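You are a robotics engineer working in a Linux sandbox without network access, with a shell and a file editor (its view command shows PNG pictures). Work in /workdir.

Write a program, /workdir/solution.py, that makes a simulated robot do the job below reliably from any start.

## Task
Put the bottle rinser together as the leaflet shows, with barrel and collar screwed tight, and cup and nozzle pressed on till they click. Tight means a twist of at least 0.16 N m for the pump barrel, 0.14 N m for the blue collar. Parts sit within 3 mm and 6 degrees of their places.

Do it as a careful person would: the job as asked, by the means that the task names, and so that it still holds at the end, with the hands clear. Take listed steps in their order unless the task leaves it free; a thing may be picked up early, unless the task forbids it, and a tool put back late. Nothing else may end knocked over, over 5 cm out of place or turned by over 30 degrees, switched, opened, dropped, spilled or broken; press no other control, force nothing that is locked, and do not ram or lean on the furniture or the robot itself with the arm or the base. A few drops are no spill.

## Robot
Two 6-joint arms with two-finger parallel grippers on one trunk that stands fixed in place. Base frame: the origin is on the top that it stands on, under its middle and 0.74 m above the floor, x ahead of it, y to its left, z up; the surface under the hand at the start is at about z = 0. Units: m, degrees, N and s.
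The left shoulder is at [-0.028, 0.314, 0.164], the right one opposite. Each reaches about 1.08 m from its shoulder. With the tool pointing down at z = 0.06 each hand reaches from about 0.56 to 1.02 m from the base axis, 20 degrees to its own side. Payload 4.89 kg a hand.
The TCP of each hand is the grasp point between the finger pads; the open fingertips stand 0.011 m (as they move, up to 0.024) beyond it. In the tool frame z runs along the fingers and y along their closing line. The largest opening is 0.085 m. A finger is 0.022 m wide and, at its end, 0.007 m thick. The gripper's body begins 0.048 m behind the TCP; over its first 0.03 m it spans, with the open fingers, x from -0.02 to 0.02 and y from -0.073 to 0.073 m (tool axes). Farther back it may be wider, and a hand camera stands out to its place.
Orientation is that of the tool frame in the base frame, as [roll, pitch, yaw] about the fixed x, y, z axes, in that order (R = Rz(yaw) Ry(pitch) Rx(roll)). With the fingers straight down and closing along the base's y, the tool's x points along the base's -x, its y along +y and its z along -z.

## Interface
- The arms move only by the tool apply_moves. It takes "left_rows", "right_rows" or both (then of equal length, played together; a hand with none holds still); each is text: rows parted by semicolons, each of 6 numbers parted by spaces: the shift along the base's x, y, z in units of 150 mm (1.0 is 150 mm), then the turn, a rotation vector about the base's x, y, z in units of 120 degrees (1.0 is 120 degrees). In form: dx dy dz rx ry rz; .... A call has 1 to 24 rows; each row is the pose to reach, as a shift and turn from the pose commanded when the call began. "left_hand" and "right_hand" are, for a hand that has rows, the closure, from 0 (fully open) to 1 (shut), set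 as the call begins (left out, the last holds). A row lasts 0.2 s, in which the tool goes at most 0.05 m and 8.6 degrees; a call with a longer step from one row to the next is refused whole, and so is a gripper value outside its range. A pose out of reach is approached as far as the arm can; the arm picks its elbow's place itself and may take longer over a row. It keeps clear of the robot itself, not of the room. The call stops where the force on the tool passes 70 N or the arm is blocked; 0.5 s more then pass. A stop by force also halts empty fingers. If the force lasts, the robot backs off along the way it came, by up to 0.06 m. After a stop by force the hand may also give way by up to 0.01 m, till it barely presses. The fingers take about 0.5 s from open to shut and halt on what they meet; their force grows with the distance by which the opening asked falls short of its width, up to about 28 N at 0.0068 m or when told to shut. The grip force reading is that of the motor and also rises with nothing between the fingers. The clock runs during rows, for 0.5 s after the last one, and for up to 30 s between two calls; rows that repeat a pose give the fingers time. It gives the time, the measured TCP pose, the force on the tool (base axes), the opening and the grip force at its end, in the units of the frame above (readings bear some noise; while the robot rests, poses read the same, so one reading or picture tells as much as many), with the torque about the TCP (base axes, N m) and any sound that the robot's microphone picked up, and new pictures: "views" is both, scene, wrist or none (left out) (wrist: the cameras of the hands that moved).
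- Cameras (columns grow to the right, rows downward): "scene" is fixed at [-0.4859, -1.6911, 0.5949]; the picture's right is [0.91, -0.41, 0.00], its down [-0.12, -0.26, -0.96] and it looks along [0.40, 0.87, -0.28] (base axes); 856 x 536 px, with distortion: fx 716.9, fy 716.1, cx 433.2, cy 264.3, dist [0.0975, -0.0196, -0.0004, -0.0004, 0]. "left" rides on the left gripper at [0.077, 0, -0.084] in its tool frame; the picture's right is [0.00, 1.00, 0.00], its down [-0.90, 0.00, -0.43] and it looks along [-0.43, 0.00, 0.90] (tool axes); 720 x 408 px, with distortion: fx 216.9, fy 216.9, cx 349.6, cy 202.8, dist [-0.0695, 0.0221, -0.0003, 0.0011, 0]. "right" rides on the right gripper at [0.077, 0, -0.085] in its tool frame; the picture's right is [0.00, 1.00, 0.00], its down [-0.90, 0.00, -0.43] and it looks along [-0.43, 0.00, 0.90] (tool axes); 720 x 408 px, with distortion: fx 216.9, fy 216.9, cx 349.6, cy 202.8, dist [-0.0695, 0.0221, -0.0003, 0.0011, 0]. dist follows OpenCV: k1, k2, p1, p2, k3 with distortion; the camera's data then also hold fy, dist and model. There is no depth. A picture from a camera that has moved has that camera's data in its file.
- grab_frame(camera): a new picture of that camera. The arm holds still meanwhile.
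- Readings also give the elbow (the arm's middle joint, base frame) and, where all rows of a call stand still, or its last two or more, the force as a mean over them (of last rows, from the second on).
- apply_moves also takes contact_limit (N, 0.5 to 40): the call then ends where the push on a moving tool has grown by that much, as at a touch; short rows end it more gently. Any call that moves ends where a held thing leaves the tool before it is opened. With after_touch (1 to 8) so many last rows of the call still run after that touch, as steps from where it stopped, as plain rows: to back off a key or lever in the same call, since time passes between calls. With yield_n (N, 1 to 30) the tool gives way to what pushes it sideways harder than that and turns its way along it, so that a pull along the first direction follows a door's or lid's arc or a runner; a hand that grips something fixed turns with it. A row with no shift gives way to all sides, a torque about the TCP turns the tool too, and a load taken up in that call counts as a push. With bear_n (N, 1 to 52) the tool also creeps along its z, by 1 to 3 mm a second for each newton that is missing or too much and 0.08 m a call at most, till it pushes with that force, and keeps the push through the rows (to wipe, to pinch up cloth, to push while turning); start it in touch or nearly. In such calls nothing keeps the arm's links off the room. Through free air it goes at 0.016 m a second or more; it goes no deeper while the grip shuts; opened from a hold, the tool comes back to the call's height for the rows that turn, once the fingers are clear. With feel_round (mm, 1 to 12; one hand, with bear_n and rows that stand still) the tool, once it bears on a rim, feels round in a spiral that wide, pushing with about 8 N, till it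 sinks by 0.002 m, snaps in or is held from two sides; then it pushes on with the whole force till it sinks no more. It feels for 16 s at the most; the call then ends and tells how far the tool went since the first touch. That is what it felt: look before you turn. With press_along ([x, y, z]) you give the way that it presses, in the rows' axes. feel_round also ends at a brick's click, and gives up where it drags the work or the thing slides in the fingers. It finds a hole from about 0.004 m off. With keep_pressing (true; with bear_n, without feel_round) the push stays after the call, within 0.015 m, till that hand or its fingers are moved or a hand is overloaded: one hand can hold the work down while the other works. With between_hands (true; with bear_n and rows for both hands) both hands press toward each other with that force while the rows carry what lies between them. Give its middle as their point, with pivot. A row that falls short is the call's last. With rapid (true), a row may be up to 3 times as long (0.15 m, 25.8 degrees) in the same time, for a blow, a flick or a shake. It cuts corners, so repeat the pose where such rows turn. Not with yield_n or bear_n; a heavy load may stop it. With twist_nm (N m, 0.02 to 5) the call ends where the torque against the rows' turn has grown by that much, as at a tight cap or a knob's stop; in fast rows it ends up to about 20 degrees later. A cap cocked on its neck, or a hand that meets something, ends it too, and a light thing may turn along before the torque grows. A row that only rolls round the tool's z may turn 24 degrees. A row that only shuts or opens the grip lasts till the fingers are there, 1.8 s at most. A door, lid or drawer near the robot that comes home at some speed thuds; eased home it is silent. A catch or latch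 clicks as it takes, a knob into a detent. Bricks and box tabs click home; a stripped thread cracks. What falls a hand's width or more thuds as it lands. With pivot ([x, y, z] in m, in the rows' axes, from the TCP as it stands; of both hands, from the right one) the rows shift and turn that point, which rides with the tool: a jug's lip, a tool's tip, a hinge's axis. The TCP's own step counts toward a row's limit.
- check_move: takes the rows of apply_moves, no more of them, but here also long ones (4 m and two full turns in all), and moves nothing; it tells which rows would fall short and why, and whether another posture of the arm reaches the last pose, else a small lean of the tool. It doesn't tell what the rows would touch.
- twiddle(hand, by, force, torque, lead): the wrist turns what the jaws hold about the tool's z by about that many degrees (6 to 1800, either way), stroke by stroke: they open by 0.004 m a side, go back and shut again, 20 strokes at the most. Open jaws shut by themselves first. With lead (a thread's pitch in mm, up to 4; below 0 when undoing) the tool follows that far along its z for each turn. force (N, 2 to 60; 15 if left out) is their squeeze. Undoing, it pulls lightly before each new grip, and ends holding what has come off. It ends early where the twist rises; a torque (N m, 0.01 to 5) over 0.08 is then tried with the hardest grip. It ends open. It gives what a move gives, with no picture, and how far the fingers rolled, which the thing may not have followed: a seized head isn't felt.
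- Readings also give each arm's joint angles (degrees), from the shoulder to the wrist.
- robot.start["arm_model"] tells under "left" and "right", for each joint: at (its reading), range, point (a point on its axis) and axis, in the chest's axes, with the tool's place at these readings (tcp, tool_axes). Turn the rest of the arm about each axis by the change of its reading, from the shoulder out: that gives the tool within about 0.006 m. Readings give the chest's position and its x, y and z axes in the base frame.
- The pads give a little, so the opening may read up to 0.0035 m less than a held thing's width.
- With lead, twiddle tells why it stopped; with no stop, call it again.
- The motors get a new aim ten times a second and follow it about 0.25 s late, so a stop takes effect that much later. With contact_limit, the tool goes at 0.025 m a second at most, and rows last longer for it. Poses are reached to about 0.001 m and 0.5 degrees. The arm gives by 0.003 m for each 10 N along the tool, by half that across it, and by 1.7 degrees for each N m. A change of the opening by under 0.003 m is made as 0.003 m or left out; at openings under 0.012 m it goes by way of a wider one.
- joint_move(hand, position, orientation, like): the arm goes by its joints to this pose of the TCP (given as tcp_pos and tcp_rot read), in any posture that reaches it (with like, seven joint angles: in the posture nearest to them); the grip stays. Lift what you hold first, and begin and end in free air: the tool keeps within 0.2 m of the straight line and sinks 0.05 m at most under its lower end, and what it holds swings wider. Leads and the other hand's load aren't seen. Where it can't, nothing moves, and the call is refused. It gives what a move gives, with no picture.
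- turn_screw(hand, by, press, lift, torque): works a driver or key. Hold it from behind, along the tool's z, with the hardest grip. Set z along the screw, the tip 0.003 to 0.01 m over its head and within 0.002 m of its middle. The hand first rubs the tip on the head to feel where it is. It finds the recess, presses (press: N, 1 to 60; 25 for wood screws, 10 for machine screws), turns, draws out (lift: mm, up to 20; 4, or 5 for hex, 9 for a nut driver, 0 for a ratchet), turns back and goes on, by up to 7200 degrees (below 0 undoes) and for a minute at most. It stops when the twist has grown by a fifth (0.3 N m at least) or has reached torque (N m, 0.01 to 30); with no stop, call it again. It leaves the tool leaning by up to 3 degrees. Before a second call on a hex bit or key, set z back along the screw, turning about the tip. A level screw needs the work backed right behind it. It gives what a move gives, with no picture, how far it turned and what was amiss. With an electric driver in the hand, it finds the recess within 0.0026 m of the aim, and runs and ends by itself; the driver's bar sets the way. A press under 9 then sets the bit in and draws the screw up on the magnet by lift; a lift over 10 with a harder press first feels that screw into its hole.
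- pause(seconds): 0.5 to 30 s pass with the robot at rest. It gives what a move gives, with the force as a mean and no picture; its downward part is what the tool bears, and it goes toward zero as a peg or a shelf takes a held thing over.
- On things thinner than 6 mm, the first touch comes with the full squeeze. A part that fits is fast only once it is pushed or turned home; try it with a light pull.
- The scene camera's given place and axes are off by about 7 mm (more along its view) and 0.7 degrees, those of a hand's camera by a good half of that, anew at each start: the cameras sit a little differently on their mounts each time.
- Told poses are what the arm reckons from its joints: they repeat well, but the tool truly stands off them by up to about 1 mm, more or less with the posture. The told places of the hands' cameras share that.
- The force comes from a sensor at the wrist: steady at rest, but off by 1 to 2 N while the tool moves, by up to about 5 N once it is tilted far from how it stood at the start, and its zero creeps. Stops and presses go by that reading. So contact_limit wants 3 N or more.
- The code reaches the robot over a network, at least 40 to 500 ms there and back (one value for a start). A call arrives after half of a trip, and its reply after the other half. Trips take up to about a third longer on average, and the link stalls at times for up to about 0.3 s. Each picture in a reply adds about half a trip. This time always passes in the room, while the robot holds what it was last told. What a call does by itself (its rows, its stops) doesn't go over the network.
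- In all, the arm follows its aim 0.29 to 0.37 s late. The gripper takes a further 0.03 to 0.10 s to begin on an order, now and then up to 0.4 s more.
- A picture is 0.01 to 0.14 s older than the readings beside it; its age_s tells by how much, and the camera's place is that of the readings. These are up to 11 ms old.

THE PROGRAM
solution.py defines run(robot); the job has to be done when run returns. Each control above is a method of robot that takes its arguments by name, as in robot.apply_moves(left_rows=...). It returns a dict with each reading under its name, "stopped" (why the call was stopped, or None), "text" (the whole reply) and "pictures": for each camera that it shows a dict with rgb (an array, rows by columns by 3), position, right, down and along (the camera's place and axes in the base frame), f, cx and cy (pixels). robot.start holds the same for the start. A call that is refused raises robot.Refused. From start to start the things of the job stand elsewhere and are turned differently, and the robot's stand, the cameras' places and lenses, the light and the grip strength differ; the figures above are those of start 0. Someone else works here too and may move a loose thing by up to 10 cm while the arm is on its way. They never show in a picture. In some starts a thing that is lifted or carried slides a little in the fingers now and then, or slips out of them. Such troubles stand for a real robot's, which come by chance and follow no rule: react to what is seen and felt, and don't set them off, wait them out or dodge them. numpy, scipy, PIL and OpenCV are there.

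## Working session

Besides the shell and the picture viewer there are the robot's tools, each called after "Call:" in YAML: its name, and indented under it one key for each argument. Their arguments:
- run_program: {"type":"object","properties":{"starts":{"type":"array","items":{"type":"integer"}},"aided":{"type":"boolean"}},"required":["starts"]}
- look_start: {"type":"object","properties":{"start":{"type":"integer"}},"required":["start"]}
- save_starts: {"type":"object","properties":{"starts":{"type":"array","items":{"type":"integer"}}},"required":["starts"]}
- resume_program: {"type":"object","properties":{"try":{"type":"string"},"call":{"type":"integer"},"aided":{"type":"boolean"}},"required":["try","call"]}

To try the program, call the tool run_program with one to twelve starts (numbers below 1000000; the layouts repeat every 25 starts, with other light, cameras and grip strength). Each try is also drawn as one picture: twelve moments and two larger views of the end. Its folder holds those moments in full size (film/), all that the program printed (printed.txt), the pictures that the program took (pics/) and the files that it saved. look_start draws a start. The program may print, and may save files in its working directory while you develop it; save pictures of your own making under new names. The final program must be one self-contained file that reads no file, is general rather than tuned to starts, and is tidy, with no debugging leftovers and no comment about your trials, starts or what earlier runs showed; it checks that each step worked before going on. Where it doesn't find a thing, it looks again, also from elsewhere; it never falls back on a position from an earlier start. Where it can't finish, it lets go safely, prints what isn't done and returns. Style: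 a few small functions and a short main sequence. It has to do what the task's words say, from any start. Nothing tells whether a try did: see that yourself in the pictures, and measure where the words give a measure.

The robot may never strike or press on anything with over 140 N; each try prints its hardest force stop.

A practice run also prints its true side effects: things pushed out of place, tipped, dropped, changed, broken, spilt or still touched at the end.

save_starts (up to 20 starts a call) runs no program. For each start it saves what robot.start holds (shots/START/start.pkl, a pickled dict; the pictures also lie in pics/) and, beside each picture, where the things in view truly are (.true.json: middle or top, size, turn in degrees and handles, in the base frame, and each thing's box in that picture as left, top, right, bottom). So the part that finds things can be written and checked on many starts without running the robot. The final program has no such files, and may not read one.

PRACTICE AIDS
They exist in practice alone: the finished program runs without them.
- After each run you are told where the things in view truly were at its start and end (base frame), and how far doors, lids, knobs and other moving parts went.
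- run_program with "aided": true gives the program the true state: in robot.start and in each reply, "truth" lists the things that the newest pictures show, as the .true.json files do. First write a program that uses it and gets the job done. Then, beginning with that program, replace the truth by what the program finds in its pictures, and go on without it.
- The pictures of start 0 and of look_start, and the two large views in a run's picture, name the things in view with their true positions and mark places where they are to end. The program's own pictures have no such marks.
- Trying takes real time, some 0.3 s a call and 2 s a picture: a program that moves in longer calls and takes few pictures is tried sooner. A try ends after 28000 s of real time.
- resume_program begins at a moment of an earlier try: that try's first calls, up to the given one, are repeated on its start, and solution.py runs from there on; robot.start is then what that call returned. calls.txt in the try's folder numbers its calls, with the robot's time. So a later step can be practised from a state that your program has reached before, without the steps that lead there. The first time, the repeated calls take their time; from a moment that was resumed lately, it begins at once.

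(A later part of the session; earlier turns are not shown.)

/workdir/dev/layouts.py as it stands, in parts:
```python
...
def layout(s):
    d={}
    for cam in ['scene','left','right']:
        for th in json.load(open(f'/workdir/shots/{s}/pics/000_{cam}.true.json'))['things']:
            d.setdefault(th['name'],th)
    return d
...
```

```bash
cd /workdir; cat dev/s2_things.py; cat dev/s3_robot.py; cat dev/build.sh; cat dev/xlib.py; cat dev/layouts.py; cat dev/mont.py; cat dev/kin.py
```

```text
# ---------------------------------------------------------------- the things on the table

class Part:
    """A solid of revolution about its own z axis, which points up once it is assembled."""

    def __init__(self, name, colour, profile):
        self.name, self.colour = name, colour
        self.profile = np.array(profile, float) * MM
        self.radius, self.height = self.profile.max(axis=0)
        self.middle = self.height / 2 * Z
        self.span = np.hypot(self.radius, self.height / 2)

    def gap(self, points):
        """Signed distance of points, given in the part's own frame, from its surface."""
        flat = np.stack([np.hypot(points[..., 0], points[..., 1]), points[..., 2]], -1)[..., None, :]
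        start, end = self.profile, np.roll(self.profile, -1, axis=0)
        keep = start[:, 0] + end[:, 0] > 0
        start, end = start[keep], end[keep]
        side, off = end - start, flat - start
        share = np.clip((off * side).sum(-1) / (side * side).sum(-1), 0, 1)
        gap = np.linalg.norm(off - share[..., None] * side, axis=-1).min(-1)
        crosses = (start[:, 1] > flat[..., 1]) != (end[:, 1] > flat[..., 1])
        crosses &= (off[..., 1] * side[:, 0] - off[..., 0] * side[:, 1]) * side[:, 1] > 0
        return np.where(crosses.sum(-1) % 2, -gap, gap)

    def balls(self):
        """Spheres (x, y, z, radius) that roughly fill the part."""
        count = int(np.ceil(self.height / self.radius))
        reach = min(self.radius, self.height / 2)
        return np.array([[0, 0, z, self.radius] for z in np.linspace(reach, self.height - reach, count)])


BASIN = Part("basin", "red", [(0, 0), (78, 0), (92, 48), (95, 48), (95, 52), (89, 52), (75, 5), (21, 5),
                              (21, 19), (17.5, 19), (17.5, 5), (0, 5)])
BARREL = Part("barrel", "white", [(0, 0), (17, 0), (17, 85), (13.5, 85), (13.5, 6), (0, 6)])
BALL = Part("ball", "green", [(8 * np.sin(a), 8 - 8 * np.cos(a)) for a in np.linspace(0, np.pi, 13)])
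SPRING = Part("spring", "steel", [(0, 0), (12, 0), (12, 60), (0, 60)])
PLUNGER = Part("plunger", "white", [(0, 0), (11, 0), (12.5, 3), (12.5, 14), (6, 14), (6, 55), (4.5, 55),
                                    (4.5, 69), (3.5, 69), (3.5, 80), (2, 82), (0, 82)])
COLLAR = Part("collar", "blue", [(17.5, 0), (23, 0), (23, 20), (6.5, 20), (6.5, 14), (17.5, 14)])
CUP = Part("cup", "red", [(5, 0), (13, 0), (13, 14), (25, 28), (25, 36), (22, 36), (22, 29), (10, 14), (5, 14)])
NOZZLE = Part("nozzle", "yellow", [(4, 0), (9.5, 0), (9.5, 14), (7, 14), (7, 42), (4, 52), (0, 52), (0, 13), (4, 13)])
DISH = Part("dish", "steel", [(0, 0), (20, 0), (24, 7), (22, 7), (19, 1.5), (0, 1.5)])
LOOSE = (BARREL, BALL, SPRING, PLUNGER, COLLAR, CUP, NOZZLE)

# The leaflet is a tent; its frame lies under the middle of its printed side's lower edge, x to the back.
LEAFLET_HALF, LEAFLET_TOP, LEAFLET_DEPTH = 0.21, (0.135, 0.265), 0.2


def leaflet_gap(points):
    """Signed distance (or less) of points, given in the leaflet's frame, from the leaflet."""
    x, y, z = np.moveaxis(points, -1, 0)
    back, top = LEAFLET_TOP
    face = (z * back - x * top) / np.hypot(back, top)
    side_view = np.maximum.reduce([face, -x, x - LEAFLET_DEPTH, z - top])
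    across = np.abs(y) - LEAFLET_HALF
    return np.where((side_view > 0) & (across > 0), np.hypot(side_view, across), np.maximum(side_view, across))


# ---------------------------------------------------------------- the robot's shape and joints

SHOULDER = np.array([0.06, -0.42, 0.164])  # of the right arm; the left one is its mirror image
UPPER_ARM, FOREARM, WRIST_AHEAD, WRIST_ASIDE, HAND = 0.425, 0.392, 0.1, 0.134, 0.242
JOINT_LOW = np.array([-167, -90, 12, -62, 15, -172])
JOINT_HIGH = np.array([167, 108, 161, 268, 165, 172])
POINTING_DOWN = frame(turn=(0, 180, 0))
MIRROR = {"left": np.diag([1.0, -1, 1, 1]), "right": np.eye(4)}
OPEN = 0.085


def other(hand):
    return "left" if hand == "right" else "right"


def chain(start, end, radius):
    """Spheres (x, y, z, radius) that fill a rod."""
    count = int(np.ceil(np.linalg.norm(np.subtract(end, start)) / (0.75 * radius))) + 1
    return np.column_stack([np.linspace(start, end, count), np.full(count, radius)])


POLE = np.vstack([chain((0, 0, 0.012), (0, 0, 0.03), 0.052), chain((-0.085, 0, 0.08), (0.055, 0, 0.08), 0.034),
                  chain((0.005, 0, 0.09), (-0.17, 0, 0.8), 0.028), chain((-0.17, 0, 0.88), (-0.2, 0, 1.05), 0.1)])
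LINKS = [np.vstack([chain((0, 0, -0.15), (0, 0, -0.13), 0.079), chain((0, 0, -0.09), (0, 0, 0.012), 0.067)]),
         np.vstack([chain((0, 0.07, 0), (0, 0.15, 0), 0.067), chain((0, 0.138, 0.05), (0, 0.138, 0.37), 0.054)]),
         np.vstack([chain((0, 0.02, 0), (0, 0.15, 0), 0.067), chain((0, 0.007, 0.06), (0, 0.007, 0.35), 0.045)]),
         np.vstack([chain((0, -0.01, 0), (0, 0.09, 0), 0.045), chain((-0.018, 0.134, 0), (0.06, 0.134, 0), 0.045)]),
         chain((0, 0, 0.018), (0, 0, -0.1), 0.045)]


def fingertip(width):
    """How far the fingertips stand beyond the TCP at this opening."""
    return np.sqrt(0.057 ** 2 - (width / 2 - 0.005) ** 2) - 0.032


def hand_balls(width):
    """Spheres that fill the gripper and its camera, in the tool frame."""
    y, tip = width / 2, fingertip(width)
    pin, knuckle = (0, y + 0.024, tip - 0.052), (0, 0.058, -0.063 - 0.28 * width)
    pad = [[x, y + 0.0037, tip - back, 0.0037] for x in (-0.0075, 0, 0.0075) for back in np.arange(0.0035, 0.04, 0.007)]
    finger = np.vstack([pad, [[0, y + 0.011, tip - 0.035, 0.0115], [0, y + 0.013, tip - 0.048, 0.015]],
                        np.column_stack([np.linspace(pin, knuckle, 4), np.full(4, 0.013)]),
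                        [[0, y / 2 + 0.014, -0.062, 0.02], [0, 0.043, -0.08, 0.016]]])
    body = [[0, 0, -0.115, 0.043], [0, 0, -0.092, 0.04], [-0.04, 0, -0.085, 0.027], [-0.04, 0, -0.11, 0.027],
            [0.053, 0, -0.108, 0.015], [0.081, 0, -0.095, 0.021]]
    return np.vstack([finger, finger * (1, -1, 1, 1), body])


def link_frames(hand, joints):
    """Poses (n, 6, 4, 4) of the five links and the tool for n rows of joint angles."""
    joints = np.atleast_2d(joints)
    steps = [(SHOULDER, Z, joints[:, 0]), ((0, 0, 0), Y, joints[:, 1]), ((0, 0, UPPER_ARM), Y, joints[:, 2]),
             ((0, 0, FOREARM), Y, -joints[:, 3]), ((WRIST_AHEAD, WRIST_ASIDE, 0), X, 90 - joints[:, 4]),
             ((0, 0, -HAND), Z, -joints[:, 5])]
    pose, frames = MIRROR[hand], []
    for offset, axis, angles in steps:
        step = np.tile(frame(offset), (len(joints), 1, 1))
        step[:, :3, :3] = Rotation.from_rotvec(np.radians(angles)[:, None] * axis).as_matrix()
        pose = pose @ step
        frames.append(pose)
    frames[-1] = pose @ POINTING_DOWN @ MIRROR[hand]
    return np.stack(frames, axis=1)


def joints_for(hand, poses):
    """Joint angles (n, 6) that give n tool poses; a row is NaN where the pose is out of reach."""
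    poses = MIRROR[hand] @ np.reshape(poses, (-1, 4, 4)) @ MIRROR[hand]
    wrist = poses[:, :3, 3] - HAND * poses[:, :3, 2] - SHOULDER
    ahead = np.sqrt(np.maximum(wrist[:, 0] ** 2 + wrist[:, 1] ** 2 - WRIST_ASIDE ** 2, 1e-9))
    swing = (np.arctan2(wrist[:, 1], wrist[:, 0]) - np.arctan2(WRIST_ASIDE, ahead) + np.pi) % (2 * np.pi) - np.pi
    rest = Rotation.from_rotvec(-swing[:, None] * Z).as_matrix() @ poses[:, :3, :3] @ POINTING_DOWN[:3, :3]
    pitch, roll = np.arctan2(rest[:, 0, 2], rest[:, 2, 2]), -np.arcsin(np.clip(rest[:, 1, 2], -1, 1))
    out, up = ahead - WRIST_AHEAD * np.cos(pitch), wrist[:, 2] + WRIST_AHEAD * np.sin(pitch)
    elbow = np.arccos(np.clip((out ** 2 + up ** 2 - UPPER_ARM ** 2 - FOREARM ** 2) / (2 * UPPER_ARM * FOREARM), -1, 1))
    lift = np.arctan2(out, up) - np.arctan2(FOREARM * np.sin(elbow), UPPER_ARM + FOREARM * np.cos(elbow))
    joints = np.degrees(np.column_stack([swing, lift, elbow, lift + elbow - pitch, np.pi / 2 - roll,
                                         -np.arctan2(rest[:, 1, 0], rest[:, 1, 1])]))
    joints[(ahead < 0.08) | (joints < JOINT_LOW).any(1) | (joints > JOINT_HIGH).any(1)] = np.nan
    return joints


def arm_balls(hand, joints, carried):
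    """Centres (n, m, 3), radii (m) and link numbers (m) of the spheres that fill an arm and what it carries."""
    frames, groups = link_frames(hand, joints), LINKS + [carried]
    centres = [balls[:, :3] @ frames[:, k, :3, :3].transpose(0, 2, 1) + frames[:, k, None, :3, 3]
               for k, balls in enumerate(groups)]
    links = np.repeat(np.arange(6), [len(balls) for balls in groups])
    return np.concatenate(centres, axis=1), np.vstack(groups)[:, 3], links
#!/bin/bash
cd /workdir/dev; cat s[0-9]_*.py > rinser.py
"""Experiment helpers (development only)."""
import numpy as np, pickle, os, time
from scipy.spatial.transform import Rotation as Rot
DOWN=np.diag([-1.,1,-1])
def rv(v): return Rot.from_rotvec(np.asarray(v,float)).as_matrix()
def Rz(a): return rv([0,0,np.radians(a)])
def Ry(a): return rv([0,np.radians(a),0])
def Rx(a): return rv([np.radians(a),0,0])
def tool(yaw=0,tilt=0): return Rz(yaw)@Ry(tilt)@DOWN
class X:
    def __init__(s,robot,tag='v'):
        s.r=robot; s.last=robot.start; s.n=0; s.tag=tag
        s.cmd={h:s.pose(h) for h in('left','right')}
        s.truth={}
        s.note(robot.start)
    def pose(s,h,d=None):
        d=d or s.last
        return np.array(d[h+'_tcp_pos']),Rot.from_euler('xyz',d[h+'_tcp_rot'],degrees=True).as_matrix()
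    def note(s,d):
        if 'left_tcp_pos' in d: s.last=d
        t=d.get('truth')
        if t:
            for th in (t['things'] if isinstance(t,dict) else t): s.truth[th['name']]=th
        return d
    def show(s,h,label='',d=None):
        d=d or s.last
        extra=[l for l in d['text'].split('\n') if not l.startswith(('left_','right_','chest','t:','pictures','left joints','right joints','stopped in row'))]
        print(label,'t',d['t'],d[h+'_tcp_pos'],d[h+'_tcp_rot'],'F',d[h+'_wrist_force'],'T',d[h+'_ft_torque'],'w',d[h+'_width'],d[h+'_grip_force'],extra)
    def rows(s,h,poses):
        p0,R0=s.cmd[h]
        return '; '.join(' '.join('%.6f'%v for v in np.r_[(p-p0)/.15,Rot.from_matrix(R@R0.T).as_rotvec(degrees=True)/120]) for p,R in poses)
    def play(s,h,poses,grip=None,**kw):
        for i in range(0,len(poses),24):
            ch=poses[i:i+24]
            a={h+'_rows':s.rows(h,ch)}
            if grip is not None: a[h+'_hand']=grip
            d=s.note(s.r.apply_moves(**a,**kw))
            s.cmd[h]=ch[-1]
            if d['stopped'] or any(k in kw for k in('bear_n','yield_n')):
                s.cmd[h]=s.pose(h)
                if d['stopped']: print('STOP',d['stopped'][:90]); break
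        return d
    def line(s,h,p=None,R=None,step=.04,ang=8,hold=0,**kw):
        p0,R0=s.cmd[h]; p=p0 if p is None else np.array(p,float); R=R0 if R is None else R
        w=Rot.from_matrix(R@R0.T).as_rotvec()
        n=int(max(1,np.ceil(np.linalg.norm(p-p0)/step),np.ceil(np.degrees(np.linalg.norm(w))/ang)))
        return s.play(h,[(p0+(p-p0)*k/n,rv(w*k/n)@R0) for k in range(1,n+1)]+[(p,R)]*hold,**kw)
    def by(s,h,d,**kw): return s.line(h,s.cmd[h][0]+np.array(d),**kw)
    def grip(s,h,c,n=3): return s.play(h,[s.cmd[h]]*n,grip=c)
    def snap(s,h,name=''):
        d=s.r.grab_frame(camera=h); s.note(d)
        s.n+=1
        rec=dict(d['pictures'][h]); rec['truth']=dict(s.truth); rec['cam']=h
        rec['read']={k:v for k,v in s.last.items() if k not in('pictures','truth','arm_model')}
        pickle.dump(rec,open(f'{s.tag}{s.n:03d}_{name}.pkl','wb'))
        return d
    def tr(s,*names):
        for n in names:
            for k,t in s.truth.items():
                if n in k: print('    ',k,{a:b for a,b in t.items() if a not in('name','box','size')})
def _to(s,h,p,R=None,**kw):
    """go, then correct the rest so that the measured pose is the asked one"""
    s.line(h,p,R,**kw); goal=s.cmd[h]
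    s.cmd[h]=s.pose(h); return s.line(h,*goal)
X.to=_to
def _c(s,n): return np.array([t['centre'] for k,t in s.truth.items() if n in k][0])
X.c=_c
import json,cv2,numpy as np
def layout(s):
    d={}
    for cam in ['scene','left','right']:
        for th in json.load(open(f'/workdir/shots/{s}/pics/000_{cam}.true.json'))['things']:
            d.setdefault(th['name'],th)
    return d
if __name__=='__main__':
    tiles=[]
    for s in range(25):
        d=layout(s); im=np.full((290,390,3),255,np.uint8)
        P=lambda x,y:(int(195-y*280),int(230-x*280))
        for y in(.42,-.42): cv2.circle(im,P(.06,y),int(.076*280),(90,90,90),-1)
        cv2.circle(im,P(0,0),int(.05*280),(0,0,0),-1)
        col={'rinser basin':(0,0,220),'valve ball':(0,160,0),'pump spring':(120,120,120),'pump plunger':(200,0,200),'pump barrel':(200,200,0),'blue collar':(255,0,0),'neck cup':(0,0,150),'spray nozzle':(0,190,255),'little dish':(200,200,200)}
        print(s,[n for n in col if n not in d],[n for n in d if n not in col])
        for n,t in d.items():
            c=t['centre']
            if n=='leaflet':
                b=cv2.boxPoints(((c[0],c[1]),(t['size'][0],t['size'][1]),t['yaw']))
                cv2.polylines(im,[np.array([P(*p) for p in b])],True,(0,0,0))
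            elif n in col:
                if t['tilt']>45:
                    a=np.radians(t['yaw']);h=t['size'][2]/2
                    cv2.line(im,P(c[0]-h*np.cos(a),c[1]-h*np.sin(a)),P(c[0]+h*np.cos(a),c[1]+h*np.sin(a)),col[n],int(t['size'][0]*280))
                else: cv2.circle(im,P(*c[:2]),max(2,int(t['size'][0]*140)),col[n],-1)
        cv2.putText(im,str(s),(5,20),0,.7,(0,0,0),2); cv2.rectangle(im,(0,0),(389,289),(0,0,0))
        tiles.append(im)
    cv2.imwrite('/tmp/lay.png',np.vstack([np.hstack(tiles[i*5:i*5+5]) for i in range(5)]))
import sys,glob,pickle,cv2,numpy as np
# usage: mont.py out cols scale crop(x0,y0,x1,y1|-) files...
out,cols,sc,crop=sys.argv[1],int(sys.argv[2]),float(sys.argv[3]),sys.argv[4]
ims=[]
for f in sys.argv[5:]:
    im=pickle.load(open(f,'rb'))['rgb'][:,:,::-1].copy() if f.endswith('pkl') else cv2.imread(f)
    if crop!='-':
        a=list(map(int,crop.split(','))); im=im[a[1]:a[3],a[0]:a[2]]
    im=cv2.resize(im,None,fx=sc,fy=sc,interpolation=cv2.INTER_CUBIC if sc>1 else cv2.INTER_AREA)
    if ims and im.shape!=ims[0].shape: im=cv2.resize(im,ims[0].shape[1::-1],interpolation=cv2.INTER_AREA)
    cv2.putText(im,f.split('/')[-1][:-4],(4,14),0,.5,(0,255,255),1); ims.append(im)
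while len(ims)%cols: ims.append(ims[0]*0)
cv2.imwrite(out,np.vstack([np.hstack(ims[i:i+cols]) for i in range(0,len(ims),cols)]))
import numpy as np, cv2
from scipy.spatial.transform import Rotation as Rot
def project(cam,P):
    d=np.asarray(P,float)-cam['position']; z=d@cam['along']; x=d@cam['right']/z; y=d@cam['down']/z
    k1,k2,p1,p2,k3=cam['dist']; r2=x*x+y*y; g=1+k1*r2+k2*r2*r2+k3*r2**3
    return np.stack([cam['f']*(x*g+2*p1*x*y+p2*(r2+2*x*x))+cam['cx'],cam['fy']*(y*g+p1*(r2+2*y*y)+2*p2*x*y)+cam['cy']],-1)
def ray(cam,uv):
    K=np.array([[cam['f'],0,cam['cx']],[0,cam['fy'],cam['cy']],[0,0,1.]])
    n=cv2.undistortPointsIter(np.array(uv,float).reshape(-1,1,2),K,np.array(cam['dist'],float),None,None,(3,50,1e-9)).reshape(-1,2)
    d=n[:,:1]*cam['right']+n[:,1:]*cam['down']+cam['along']; return d/np.linalg.norm(d,axis=1)[:,None]
def tri(obs):
    A=np.zeros((3,3));b=np.zeros(3)
    for cam,uv in obs:
        d=ray(cam,uv)[0]; M=np.eye(3)-np.outer(d,d); A+=M; b+=M@cam['position']
    return np.linalg.solve(A,b)
```

```bash
cd /workdir; ls runs/004_start1 runs/005_start1 runs/007_start1 runs/008_start1 runs/009_start1 runs/010_start1 runs/003_start1 | grep -v '^$' | tr '\n' ' '; python3 -c "
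import pickle
d=pickle.load(open('shots/0/start.pkl','rb'))
print(d.keys()); print(d['pictures']['left'].keys()); print({k:v for k,v in d['pictures']['left'].items() if k!='rgb'}); print(d['text'][:3000])
"
```

```text
runs/003_start1: pics runs/004_start1: calls.txt film film.png pics printed.txt solution.py v001_over.pkl v002_basin0.pkl v003_basin1.pkl v004_barrel.pkl v005_spring.pkl v006_plunger.pkl v007_half.pkl v008_q.pkl v009_shut.pkl v010_other.pkl v011_scene.pkl runs/005_start1: calls.txt film film.png pics printed.txt solution.py v001_pre.pkl v002_grip.pkl v003_turned.pkl v004_down.pkl v005_let.pkl v006_grip2.pkl v007_above.pkl v008_above.pkl v009_touch.pkl v010_touch.pkl v011_turn.pkl v012_turn.pkl v013_turn.pkl v014_turn.pkl runs/007_start1: calls.txt film film.png pics printed.txt solution.py v001_turn.pkl v002_turn.pkl v003_turn.pkl v004_turn.pkl v005_turn.pkl runs/008_start1: calls.txt film film.png pics printed.txt solution.py v001_a.pkl v002_ball_pre.pkl v003_ball.pkl v004_ball.pkl v005_ballin.pkl v006_spring_pre.pkl v007_spring.pkl v008_spring.pkl v009_spring.pkl v010_springin.pkl v011_plunger_pre.pkl v012_plunger.pkl v013_plunger.pkl v014_plunger.pkl v015_plungerin.pkl v016_plungerin.pkl runs/009_start1: calls.txt film film.png pics printed.txt solution.py v001_collar_pre.pkl v002_collar.pkl v003_collar.pkl v004_collar.pkl v005_collar.pkl v006_collar.pkl v007_turn.pkl v008_turn.pkl v009_turn.pkl v010_turn.pkl v011_done.pkl v012_done.pkl v013_cup_pre.pkl v014_cup.pkl v015_cup.pkl v016_cup.pkl runs/010_start1: calls.txt film film.png pics printed.txt solution.py v001_cup.pkl v002_cupon.pkl v003_cupon.pkl v004_noz_pre.pkl v005_noz.pkl v006_nozA.pkl v007_nozB.pkl v008_nozA.pkl v009_hand.pkl v010_nozB.pkl v011_nozA.pkl v012_nozB.pkl v013_nozA.pkl v014_noz.pkl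 v015_noz.pkl v016_noz.pkl v017_end.pkl v018_end.pkl dict_keys(['stopped', 'text', 't', 'left_tcp_pos', 'left_tcp_rot', 'left_wrist_force', 'left_ft_torque', 'left_width', 'left_grip_force', 'left_joint angles', 'left_elbow', 'right_tcp_pos', 'right_tcp_rot', 'right_wrist_force', 'right_ft_torque', 'right_width', 'right_grip_force', 'right_joint angles', 'right_elbow', 'chest position', 'chest axes', 'pictures', 'arm_model'])
dict_keys(['position', 'right', 'down', 'along', 'f', 'cx', 'cy', 'fy', 'dist', 'model', 'age_s', 'rgb'])
{'position': array([ 0.3909, -0.0904,  0.3593]), 'right': array([ 1.5e-03,  1.0e+00, -2.0e-04]), 'down': array([ 0.9028, -0.0013,  0.43  ]), 'along': array([ 4.300e-01, -8.000e-04, -9.028e-01]), 'f': 216.9, 'cx': 349.6, 'cy': 202.8, 'fy': 216.9, 'dist': array([-0.0695,  0.0221, -0.0003,  0.0011,  0.    ]), 'model': 'radial', 'age_s': 0.026}
t: 0.0
left_tcp_pos: [0.4661, -0.0902, 0.2746]
left_tcp_rot: [180.0, 0.0, 180.0]
left_wrist_force: [0.0, 0.0, 0.0]
left_ft_torque: [0.0, 0.0, 0.0]
left_width: 0.0851
left_grip_force: 0.1
left_joint angles: [39.6, 20.5, 0.0, 76.2, 96.7, 90.0, 39.6]
left_elbow: [0.17, 0.3201, 0.5621]
right_tcp_pos: [0.3937, -0.5712, 0.3352]
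right_tcp_rot: [-179.9, 0.1, -180.0]
right_wrist_force: [0.0, 0.0, 0.0]
right_ft_torque: [0.0, 0.0, 0.0]
right_width: 0.0851
right_grip_force: 0.2
right_joint angles: [-45.8, -20.8, 0.0, 108.5, 87.8, 90.0, -45.8]
right_elbow: [-0.0399, -0.307, 0.5609]
chest position: [-0.0001, -0.0, 0.1641]
chest axes: [[1.0, 0.0, 0.0], [0.0, 1.0, 0.0], [0.0, 0.0, 1.0]]
```

View /workdir/start0/pics/000_scene.png

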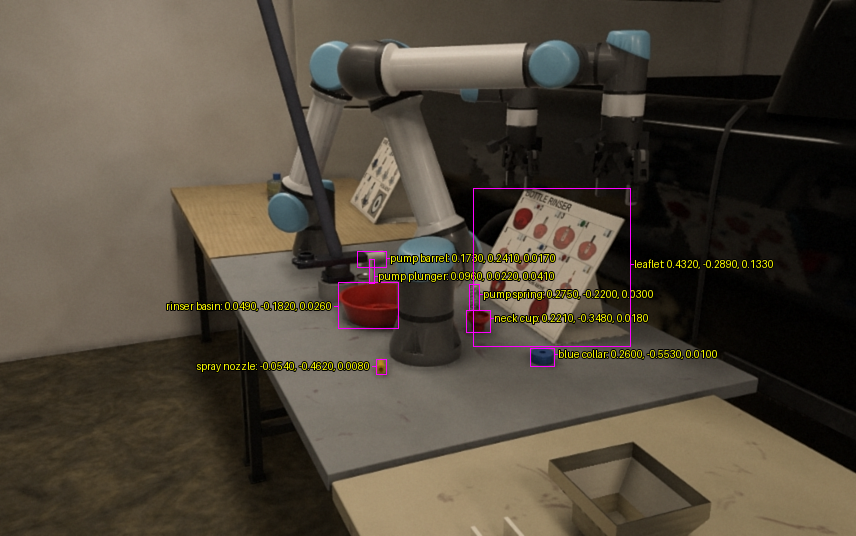

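```bash
cd /workdir; python3 dev/mont.py /tmp/a.png 2 1.0 - runs/004_start1/v00[1-6]*.pkl; python3 dev/mont.py /tmp/b.png 3 2.0 230,20,480,290 runs/008_start1/v0{02,03,04,06,07,08}*.pkl; python3 - <<'E'
import sys; sys.path.insert(0,'/workdir/dev')
import layouts
for k,v in layouts.layout(1).items(): print(k,v)
E
```

```text
rinser basin {'name': 'rinser basin', 'centre': [0.386, -0.066, 0.026], 'size': [0.19, 0.19, 0.052], 'yaw': 178.0, 'tilt': 0, 'foot_top_z': [0.0, 0.052], 'box': [328, 243, 454, 321]}
valve ball {'name': 'valve ball', 'centre': [0.185, -0.08, 0.008], 'size': [0.016, 0.016, 0.016], 'yaw': -160.0, 'tilt': 0, 'foot_top_z': [0.0, 0.016], 'box': [258, 313, 270, 325]}
pump spring {'name': 'pump spring', 'centre': [0.522, 0.227, 0.03], 'size': [0.024, 0.024, 0.06], 'yaw': 178.0, 'tilt': 0, 'foot_top_z': [0.0, 0.06], 'box': [404, 197, 416, 228]}
pump plunger {'name': 'pump plunger', 'centre': [0.219, 0.074, 0.041], 'size': [0.025, 0.025, 0.082], 'yaw': 151.0, 'tilt': 0, 'foot_top_z': [0.0, 0.082], 'box': [264, 232, 280, 280]}
pump barrel {'name': 'pump barrel', 'centre': [0.596, 0.082, 0.017], 'size': [0.034, 0.034, 0.085], 'yaw': -90.0, 'tilt': 90, 'foot_top_z': [0.0, 0.034], 'box': [448, 226, 496, 248]}
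blue collar {'name': 'blue collar', 'centre': [0.301, -0.351, 0.01], 'size': [0.046, 0.046, 0.02], 'yaw': 51.0, 'tilt': 0, 'foot_top_z': [0.0, 0.02], 'box': [379, 389, 420, 428]}
neck cup {'name': 'neck cup', 'centre': [0.415, -0.235, 0.018], 'size': [0.052, 0.052, 0.036], 'yaw': -14.0, 'tilt': 0, 'foot_top_z': [0.0, 0.036], 'box': [432, 314, 470, 352]}
spray nozzle {'name': 'spray nozzle', 'centre': [0.339, -0.47, 0.008], 'size': [0.019, 0.019, 0.052], 'yaw': 93.0, 'tilt': 95, 'foot_top_z': [-0.003, 0.02], 'box': [458, 453, 496, 497]}
leaflet {'name': 'leaflet', 'centre': [0.642, -0.339, 0.133], 'size': [0.42, 0.193, 0.265], 'yaw': -92.0, 'tilt': 0, 'foot_top_z': [0.0, 0.265], 'box': [502, 118, 884, 484]}
little dish {'name': 'little dish', 'centre': [0.31, 0.12, 0.004], 'size': [0.048, 0.048, 0.007], 'yaw': -90.0, 'tilt': 0, 'foot_top_z': [0.0, 0.007], 'box': [306, 251, 334, 264]}
```

View /tmp/a.png

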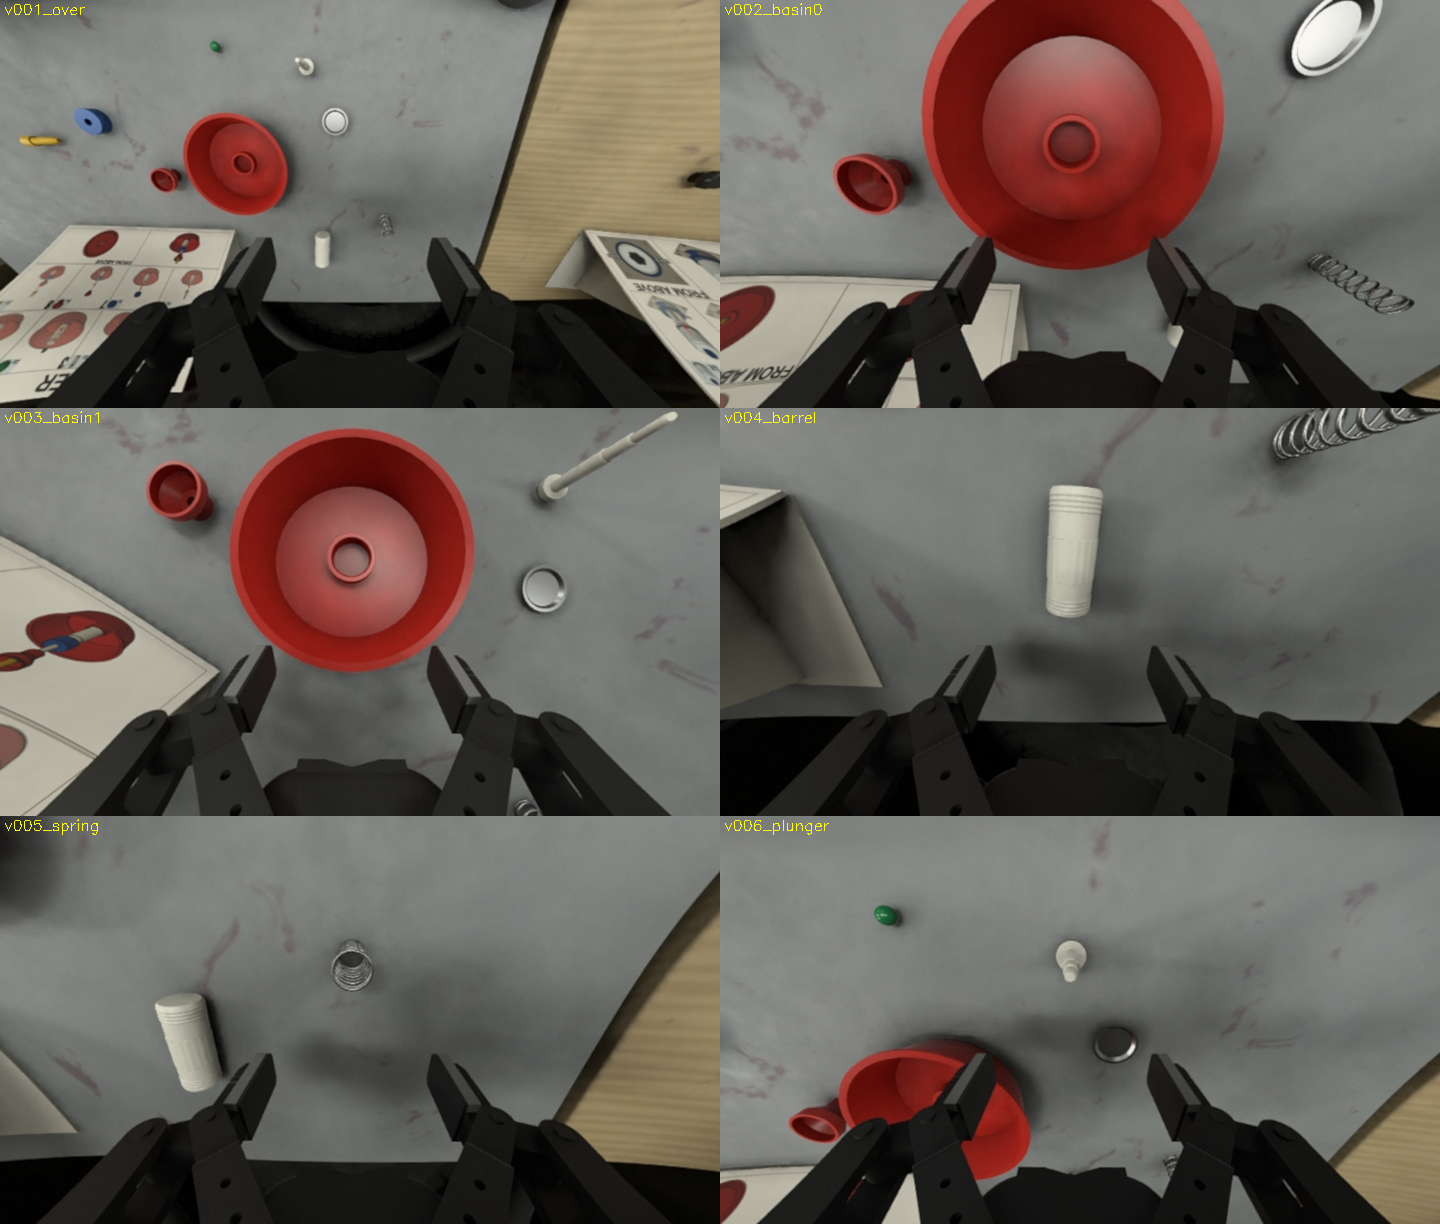

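View /tmp/b.png

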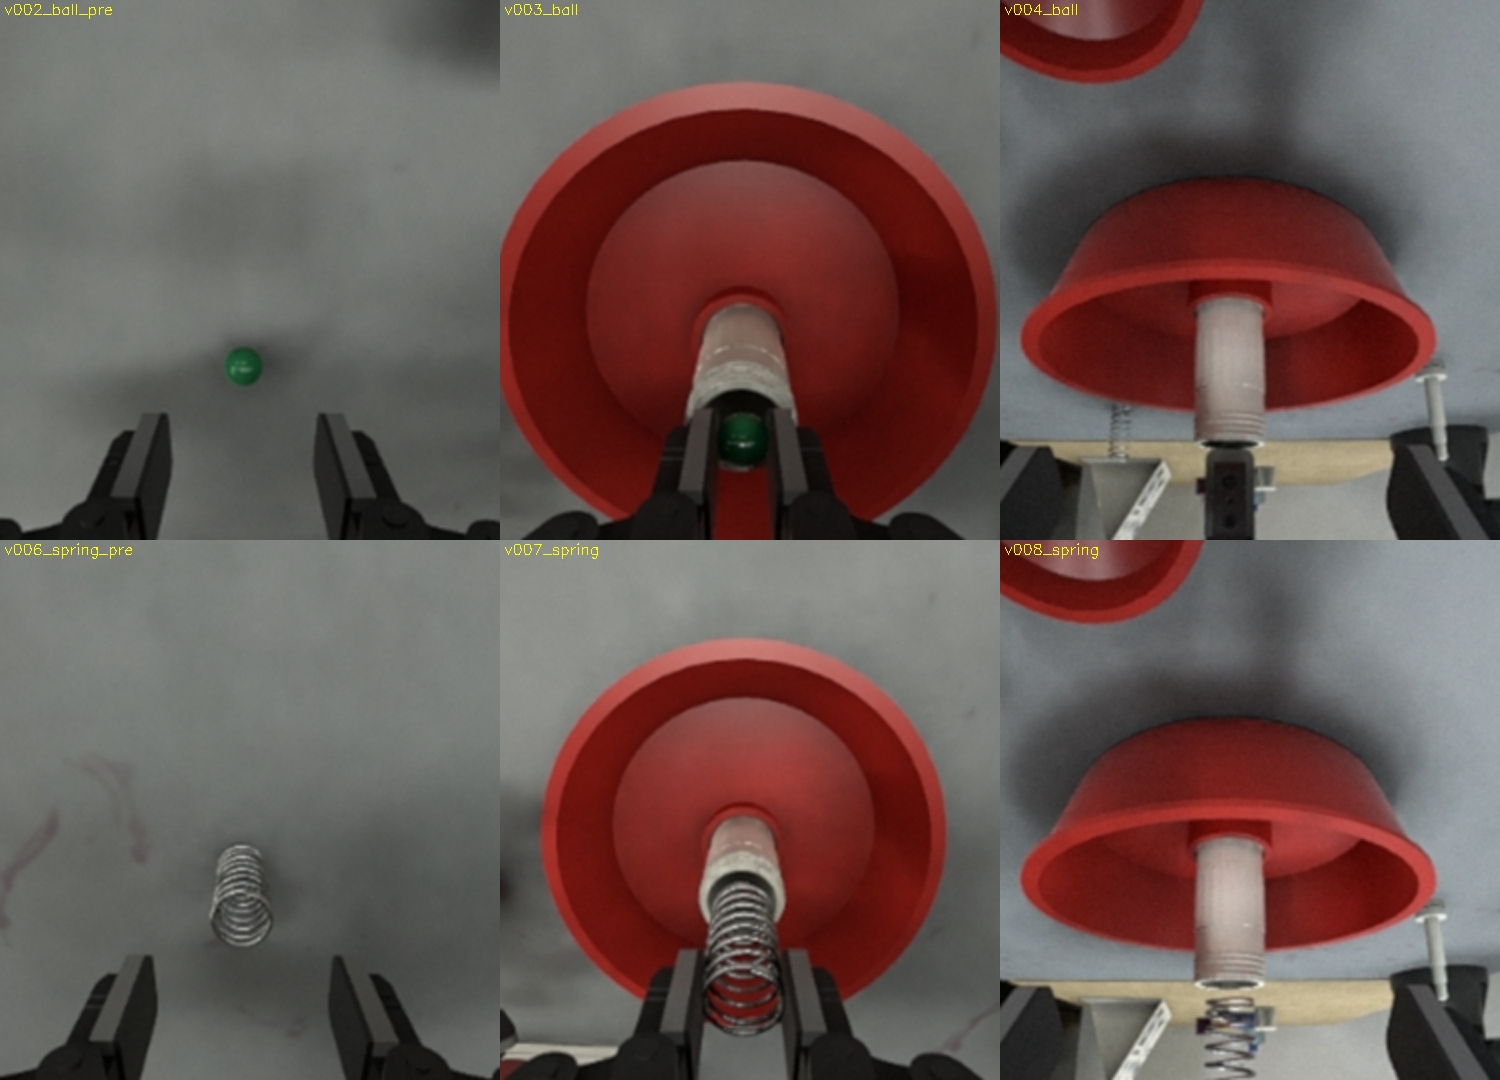

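```bash
cd /workdir; python3 - <<'E'
import pickle
d=pickle.load(open('shots/0/start.pkl','rb'))
for h in('left','right'):
    m=d['arm_model'][h]
    print(h,{k:v for k,v in m.items() if k!='joints'} if isinstance(m,dict) else m)
    if isinstance(m,dict) and 'joints' in m:
        for j in m['joints']: print('  ',j)
E
cat runs/009_start1/solution.py; cat runs/009_start1/printed.txt | cut -c1-260 | tail -70
```

```text
left {'at': [39.63, 20.49, 0.0, 76.19, 96.72, 89.99, 39.64], 'range': [[-170.0, 170.0], [-95.0, 112.0], [0.0, 0.0], [2.0, 164.0], [-66.0, 273.0], [-170.0, 170.0], [-175.0, 175.0]], 'point': [[0.06, 0.42, 0.0], [-0.028, 0.3137, 0.0], [-0.028, 0.3137, 0.0], [0.1701, 0.3197, 0.3981], [0.47, 0.0714, 0.3525], [0.389, -0.0264, 0.3525], [0.4661, -0.0902, 0.2526]], 'axis': [[0.0, 0.0, -1.0], [0.6378, 0.7702, 0.0], [0.0, 0.0, 0.0], [0.6378, 0.7702, 0.0], [-0.6378, -0.7702, 0.0], [0.7702, -0.6378, 0.0006], [-0.0004, 0.0004, 1.0]], 'slides': [False, False, False, False, False, False, False], 'tcp': [0.4661, -0.0903, 0.1105], 'tool_axes': [[-1.0, -0.0002, -0.0004], [-0.0002, 1.0, -0.0004], [0.0004, -0.0004, -1.0]]}
right {'at': [-45.84, -20.81, 0.0, 108.5, 87.79, 89.98, -45.81], 'range': [[-170.0, 170.0], [-95.0, 112.0], [0.0, 0.0], [2.0, 164.0], [-66.0, 273.0], [-170.0, 170.0], [-175.0, 175.0]], 'point': [[0.06, -0.42, 0.0], [0.159, -0.3239, 0.0], [0.159, -0.3239, 0.0], [-0.0402, -0.3068, 0.3973], [0.2327, -0.5878, 0.4131], [0.3238, -0.4993, 0.4131], [0.3936, -0.5711, 0.3133]], 'axis': [[0.0, 0.0, 1.0], [0.7173, 0.6967, 0.0], [0.0, 0.0, 0.0], [0.7173, 0.6967, 0.0], [-0.7173, -0.6967, 0.0], [-0.6967, 0.7173, -0.0017], [0.0014, -0.001, -1.0]], 'slides': [False, False, False, False, False, False, False], 'tcp': [0.3938, -0.5713, 0.1712], 'tool_axes': [[-1.0, 0.0005, -0.0014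], [0.0005, 1.0, -0.001], [0.0014, -0.001, -1.0]]}
import sys,os
sys.path.insert(0,'/workdir/dev')
from xlib import *
def run(robot):
    x=X(robot); O='left'; L='right'
    x.note(robot.pause(seconds=.5)); x.cmd={h:x.pose(h) for h in (L,O)}
    B=np.array([.389,-.065])
    x.line(O,[B[0],.15,.25]); x.line(O,[B[0],.09,.15],tool(-90,-45))
    x.line(L,[.35,-.3,.22]);x.line(L,None,tool(0,0))
    def roll(deg,step,**kw):
        p,R=x.cmd[L]; n=int(np.ceil(abs(deg)/step))
        return x.play(L,[(p,Rz(-deg*k/n)@R) for k in range(1,n+1)],**kw)
    def q7(): return x.last[L+'_joint angles'][6]
    def fetch(name,p,z,c,yaw=0,h=.21):
        x.line(L,[p[0],p[1],.17],tool(yaw,0),grip=c); x.to(L,[p[0],p[1],z+.05]); x.snap(L,name+'_pre'); x.line(L,[p[0],p[1],z],step=.02)
        x.grip(L,1,1); x.show(L,name); x.line(L,[p[0],p[1],h]); x.line(L,[B[0],B[1],h],tool(0,0))
    fetch('collar',[.301,-.351],.031,.2)
    x.to(L,[B[0],B[1],.19]); x.snap(L,'collar'); x.snap(O,'collar'); x.tr('collar','plunger')
    x.line(L,[B[0],B[1],.10],contact_limit=4,step=.004); x.show(L,'in'); x.snap(L,'collar'); x.snap(O,'collar'); x.tr('collar','plunger')
    x.play(L,[x.cmd[L]]*3,bear_n=12); x.show(L,'pressed'); x.snap(O,'collar'); x.tr('collar','plunger')
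    d=roll(120,12,bear_n=12,twist_nm=.3); x.show(L,'turn'); print(q7())
    for k in range(6):
        z=x.pose(L)[0][2]; x.by(L,[0,0,.004]); x.grip(L,.25,1); x.cmd[L]=x.pose(L); x.line(L,[B[0],B[1],z])
        roll(-(165+q7()),20); print('q7',q7())
        x.grip(L,1,1); x.show(L,'gripped')
        d=roll(288,12,bear_n=12,twist_nm=.3); x.show(L,'turn'); 
        x.snap(O,'turn'); x.tr('collar','plunger','basin')
        if d['stopped']: break
    for j in range(3):
        d=roll(3,1,bear_n=20); x.show(L,'more')
    x.by(L,[0,0,.006]); x.grip(L,.15,1); x.cmd[L]=x.pose(L); x.by(L,[0,0,.1]); x.snap(O,'done'); x.tr('collar','plunger','basin'); x.line(L,None,tool(0,0)); x.snap(L,'done')
    B=x.c('plunger')[:2]
    fetch('cup',[.415,-.235],.040,.1,h=.22)
    x.to(L,[B[0],B[1],.20]); x.snap(L,'cup'); x.snap(O,'cup'); x.tr('cup','plunger')
    x.line(L,[B[0],B[1],.12],contact_limit=3,step=.002); x.show(L,'in'); x.snap(O,'cup'); x.tr('cup','plunger')
collar t 237.4 [0.3015, -0.3508, 0.0308] [179.9, 0.0, 179.9] F [0.0, -0.2, 0.5] T [0.03, -0.02, 0.01] w 0.0452 31.6 []
     blue collar {'centre': [0.388, -0.065, 0.169], 'yaw': 50.0, 'tilt': 0, 'foot_top_z': [0.159, 0.179]}
     pump plunger {'centre': [0.389, -0.065, 0.112], 'yaw': 151.0, 'tilt': 0, 'foot_top_z': [0.071, 0.153]}
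STOP stopped in row 21 (right hand): the force on the tool changed by as much as was asked; the
in t 252.2 [0.3886, -0.0648, 0.1163] [-180.0, 0.1, 179.9] F [0.1, -0.1, 0.7] T [0.03, 0.0, 0.0] w 0.0452 31.6 []
     blue collar {'centre': [0.389, -0.065, 0.095], 'yaw': 50.0, 'tilt': 0, 'foot_top_z': [0.085, 0.105]}
     pump plunger {'centre': [0.389, -0.064, 0.112], 'yaw': 151.0, 'tilt': 0, 'foot_top_z': [0.071, 0.153]}
pressed t 254.8 [0.3887, -0.0646, 0.1162] [-180.0, 0.0, 179.9] F [-2.8, -2.2, 13.0] T [-0.06, 0.12, 0.0] w 0.0452 31.5 []
     blue collar {'centre': [0.389, -0.065, 0.095], 'yaw': 50.0, 'tilt': 0, 'foot_top_z': [0.085, 0.105]}
     pump plunger {'centre': [0.389, -0.064, 0.112], 'yaw': 151.0, 'tilt': 0, 'foot_top_z': [0.071, 0.153]}
turn t 258.2 [0.3888, -0.0646, 0.1153] [-180.0, 0.0, 60.4] F [-1.9, -1.4, 10.1] T [-0.01, 0.11, 0.03] w 0.0452 32.0 []
150.7
q7 -165.1
gripped t 268.0 [0.3886, -0.0647, 0.1152] [-179.9, 0.0, 16.0] F [-0.6, 0.0, 0.0] T [0.0, -0.06, 0.0] w 0.0455 31.3 []
turn t 273.7 [0.389, -0.0644, 0.1126] [-179.9, -0.1, 87.9] F [-2.9, -1.7, 12.9] T [-0.04, 0.07, 0.04] w 0.0455 32.0 []
     blue collar {'centre': [0.389, -0.065, 0.092], 'yaw': 3.0, 'tilt': 0, 'foot_top_z': [0.082, 0.102]}
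     pump plunger {'centre': [0.389, -0.064, 0.112], 'yaw': 151.0, 'tilt': 0, 'foot_top_z': [0.071, 0.153]}
     rinser basin {'centre': [0.389, -0.065, 0.026], 'yaw': 179.0, 'tilt': 0, 'foot_top_z': [0.0, 0.052]}
q7 -165.0
gripped t 283.9 [0.3894, -0.0654, 0.1129] [180.0, 0.0, 15.8] F [0.0, -0.3, -0.1] T [0.04, -0.01, 0.0] w 0.0447 31.9 []
turn t 289.6 [0.3892, -0.0651, 0.1103] [-179.9, 0.1, 87.9] F [-2.4, -2.1, 11.1] T [0.0, 0.1, 0.02] w 0.0447 32.2 []
     blue collar {'centre': [0.389, -0.065, 0.09], 'yaw': 74.0, 'tilt': 0, 'foot_top_z': [0.08, 0.1]}
     pump plunger {'centre': [0.39, -0.065, 0.112], 'yaw': 151.0, 'tilt': 0, 'foot_top_z': [0.071, 0.153]}
     rinser basin {'centre': [0.389, -0.065, 0.026], 'yaw': 179.0, 'tilt': 0, 'foot_top_z': [0.0, 0.052]}
q7 -165.1
gripped t 299.7 [0.3892, -0.065, 0.11] [-179.9, 0.1, 16.0] F [0.1, -0.4, 0.4] T [0.02, 0.0, 0.01] w 0.046 32.2 []
turn t 305.5 [0.3896, -0.065, 0.1076] [-179.9, 0.0, 88.2] F [-1.3, 0.5, 12.6] T [0.01, 0.15, 0.03] w 0.046 31.8 []
     blue collar {'centre': [0.39, -0.065, 0.087], 'yaw': 146.0, 'tilt': 0, 'foot_top_z': [0.077, 0.097]}
     pump plunger {'centre': [0.39, -0.065, 0.112], 'yaw': 151.0, 'tilt': 0, 'foot_top_z': [0.071, 0.153]}
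     rinser basin {'centre': [0.39, -0.065, 0.026], 'yaw': 179.0, 'tilt': 0, 'foot_top_z': [0.0, 0.052]}
q7 -164.8
gripped t 315.7 [0.3884, -0.0652, 0.1078] [-180.0, 0.1, 15.8] F [0.1, -0.6, -0.1] T [0.03, 0.03, -0.01] w 0.0452 31.7 []
STOP stopped in row 10 (right hand): the torque grew by the amount asked; the commanded pose is
turn t 318.7 [0.3891, -0.065, 0.1058] [-179.8, 0.0, -88.0] F [0.3, -0.4, 0.2] T [0.02, -0.01, -0.14] w 0.0445 30.4 []
     blue collar {'centre': [0.389, -0.065, 0.086], 'yaw': 48.0, 'tilt': 0, 'foot_top_z': [0.076, 0.096]}
     pump plunger {'centre': [0.39, -0.065, 0.112], 'yaw': 148.0, 'tilt': 0, 'foot_top_z': [0.071, 0.153]}
     rinser basin {'centre': [0.389, -0.065, 0.026], 'yaw': 176.0, 'tilt': 0, 'foot_top_z': [0.0, 0.052]}
more t 320.7 [0.3893, -0.0647, 0.1056] [-179.8, 0.0, -89.1] F [-4.5, -4.1, 20.0] T [-0.01, 0.11, 0.81] w 0.0447 29.8 []
more t 322.3 [0.3894, -0.064, 0.1047] [-179.6, 0.0, -91.9] F [-4.2, -2.7, 18.0] T [-0.05, 0.03, 0.77] w 0.0452 31.7 []
more t 323.9 [0.3895, -0.064, 0.1045] [-179.6, 0.3, -95.0] F [-2.9, -0.8, 17.3] T [0.0, 0.12, 0.83] w 0.0455 32.0 []
     blue collar {'centre': [0.39, -0.065, 0.086], 'yaw': 45.0, 'tilt': 0, 'foot_top_z': [0.076, 0.096]}
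     pump plunger {'centre': [0.39, -0.065, 0.112], 'yaw': 143.0, 'tilt': 0, 'foot_top_z': [0.071, 0.153]}
     rinser basin {'centre': [0.39, -0.065, 0.026], 'yaw': 174.0, 'tilt': 0, 'foot_top_z': [0.0, 0.052]}
cup t 341.5 [0.4149, -0.2353, 0.04] [180.0, 0.2, 179.8] F [0.0, 0.0, 0.3] T [0.01, 0.0, -0.01] w 0.0499 31.3 []
     neck cup {'centre': [0.39, -0.065, 0.178], 'yaw': -15.0, 'tilt': 0, 'foot_top_z': [0.16, 0.196]}
     pump plunger {'centre': [0.39, -0.065, 0.112], 'yaw': 143.0, 'tilt': 0, 'foot_top_z': [0.071, 0.153]}
STOP stopped in row 19 (right hand): the force on the tool changed by as much as was asked; the
in t 353.6 [0.3901, -0.0653, 0.1675] [180.0, 0.2, 179.8] F [0.2, -0.3, 0.8] T [0.03, 0.03, 0.0] w 0.0499 32.0 []
     neck cup {'centre': [0.39, -0.065, 0.146], 'yaw': -15.0, 'tilt': 0, 'foot_top_z': [0.128, 0.164]}
     pump plunger {'centre': [0.39, -0.065, 0.112], 'yaw': 143.0, 'tilt': 0, 'foot_top_z': [0.071, 0.153]}
```

```bash
cd /workdir; python3 dev/layouts.py | head -30; python3 dev/mont.py /tmp/b.png 4 1.5 230,20,480,330 runs/008_start1/v0{05,10,11,12,15}*.pkl runs/009_start1/v0{01,02,04,13,14}*.pkl runs/010_start1/v0{04,14}*.pkl
```

```text
0 ['valve ball', 'little dish'] ['leaflet']
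1 [] ['leaflet']
2 ['valve ball', 'little dish'] ['leaflet']
3 ['little dish'] ['leaflet']
4 [] ['leaflet']
5 [] ['leaflet']
6 [] ['leaflet']
7 [] ['leaflet']
8 ['little dish'] ['hopper']
9 [] ['leaflet']
10 ['little dish'] ['leaflet']
11 [] ['leaflet']
12 [] ['leaflet']
13 [] ['leaflet']
14 [] ['leaflet']
15 [] ['leaflet']
16 [] ['leaflet']
17 ['spray nozzle', 'little dish'] ['leaflet']
18 ['valve ball'] ['leaflet']
19 ['spray nozzle', 'little dish'] ['leaflet']
20 [] ['leaflet']
21 ['little dish'] ['leaflet']
22 ['little dish'] ['leaflet']
23 ['valve ball', 'little dish'] ['leaflet']
24 ['pump plunger'] ['leaflet']
```

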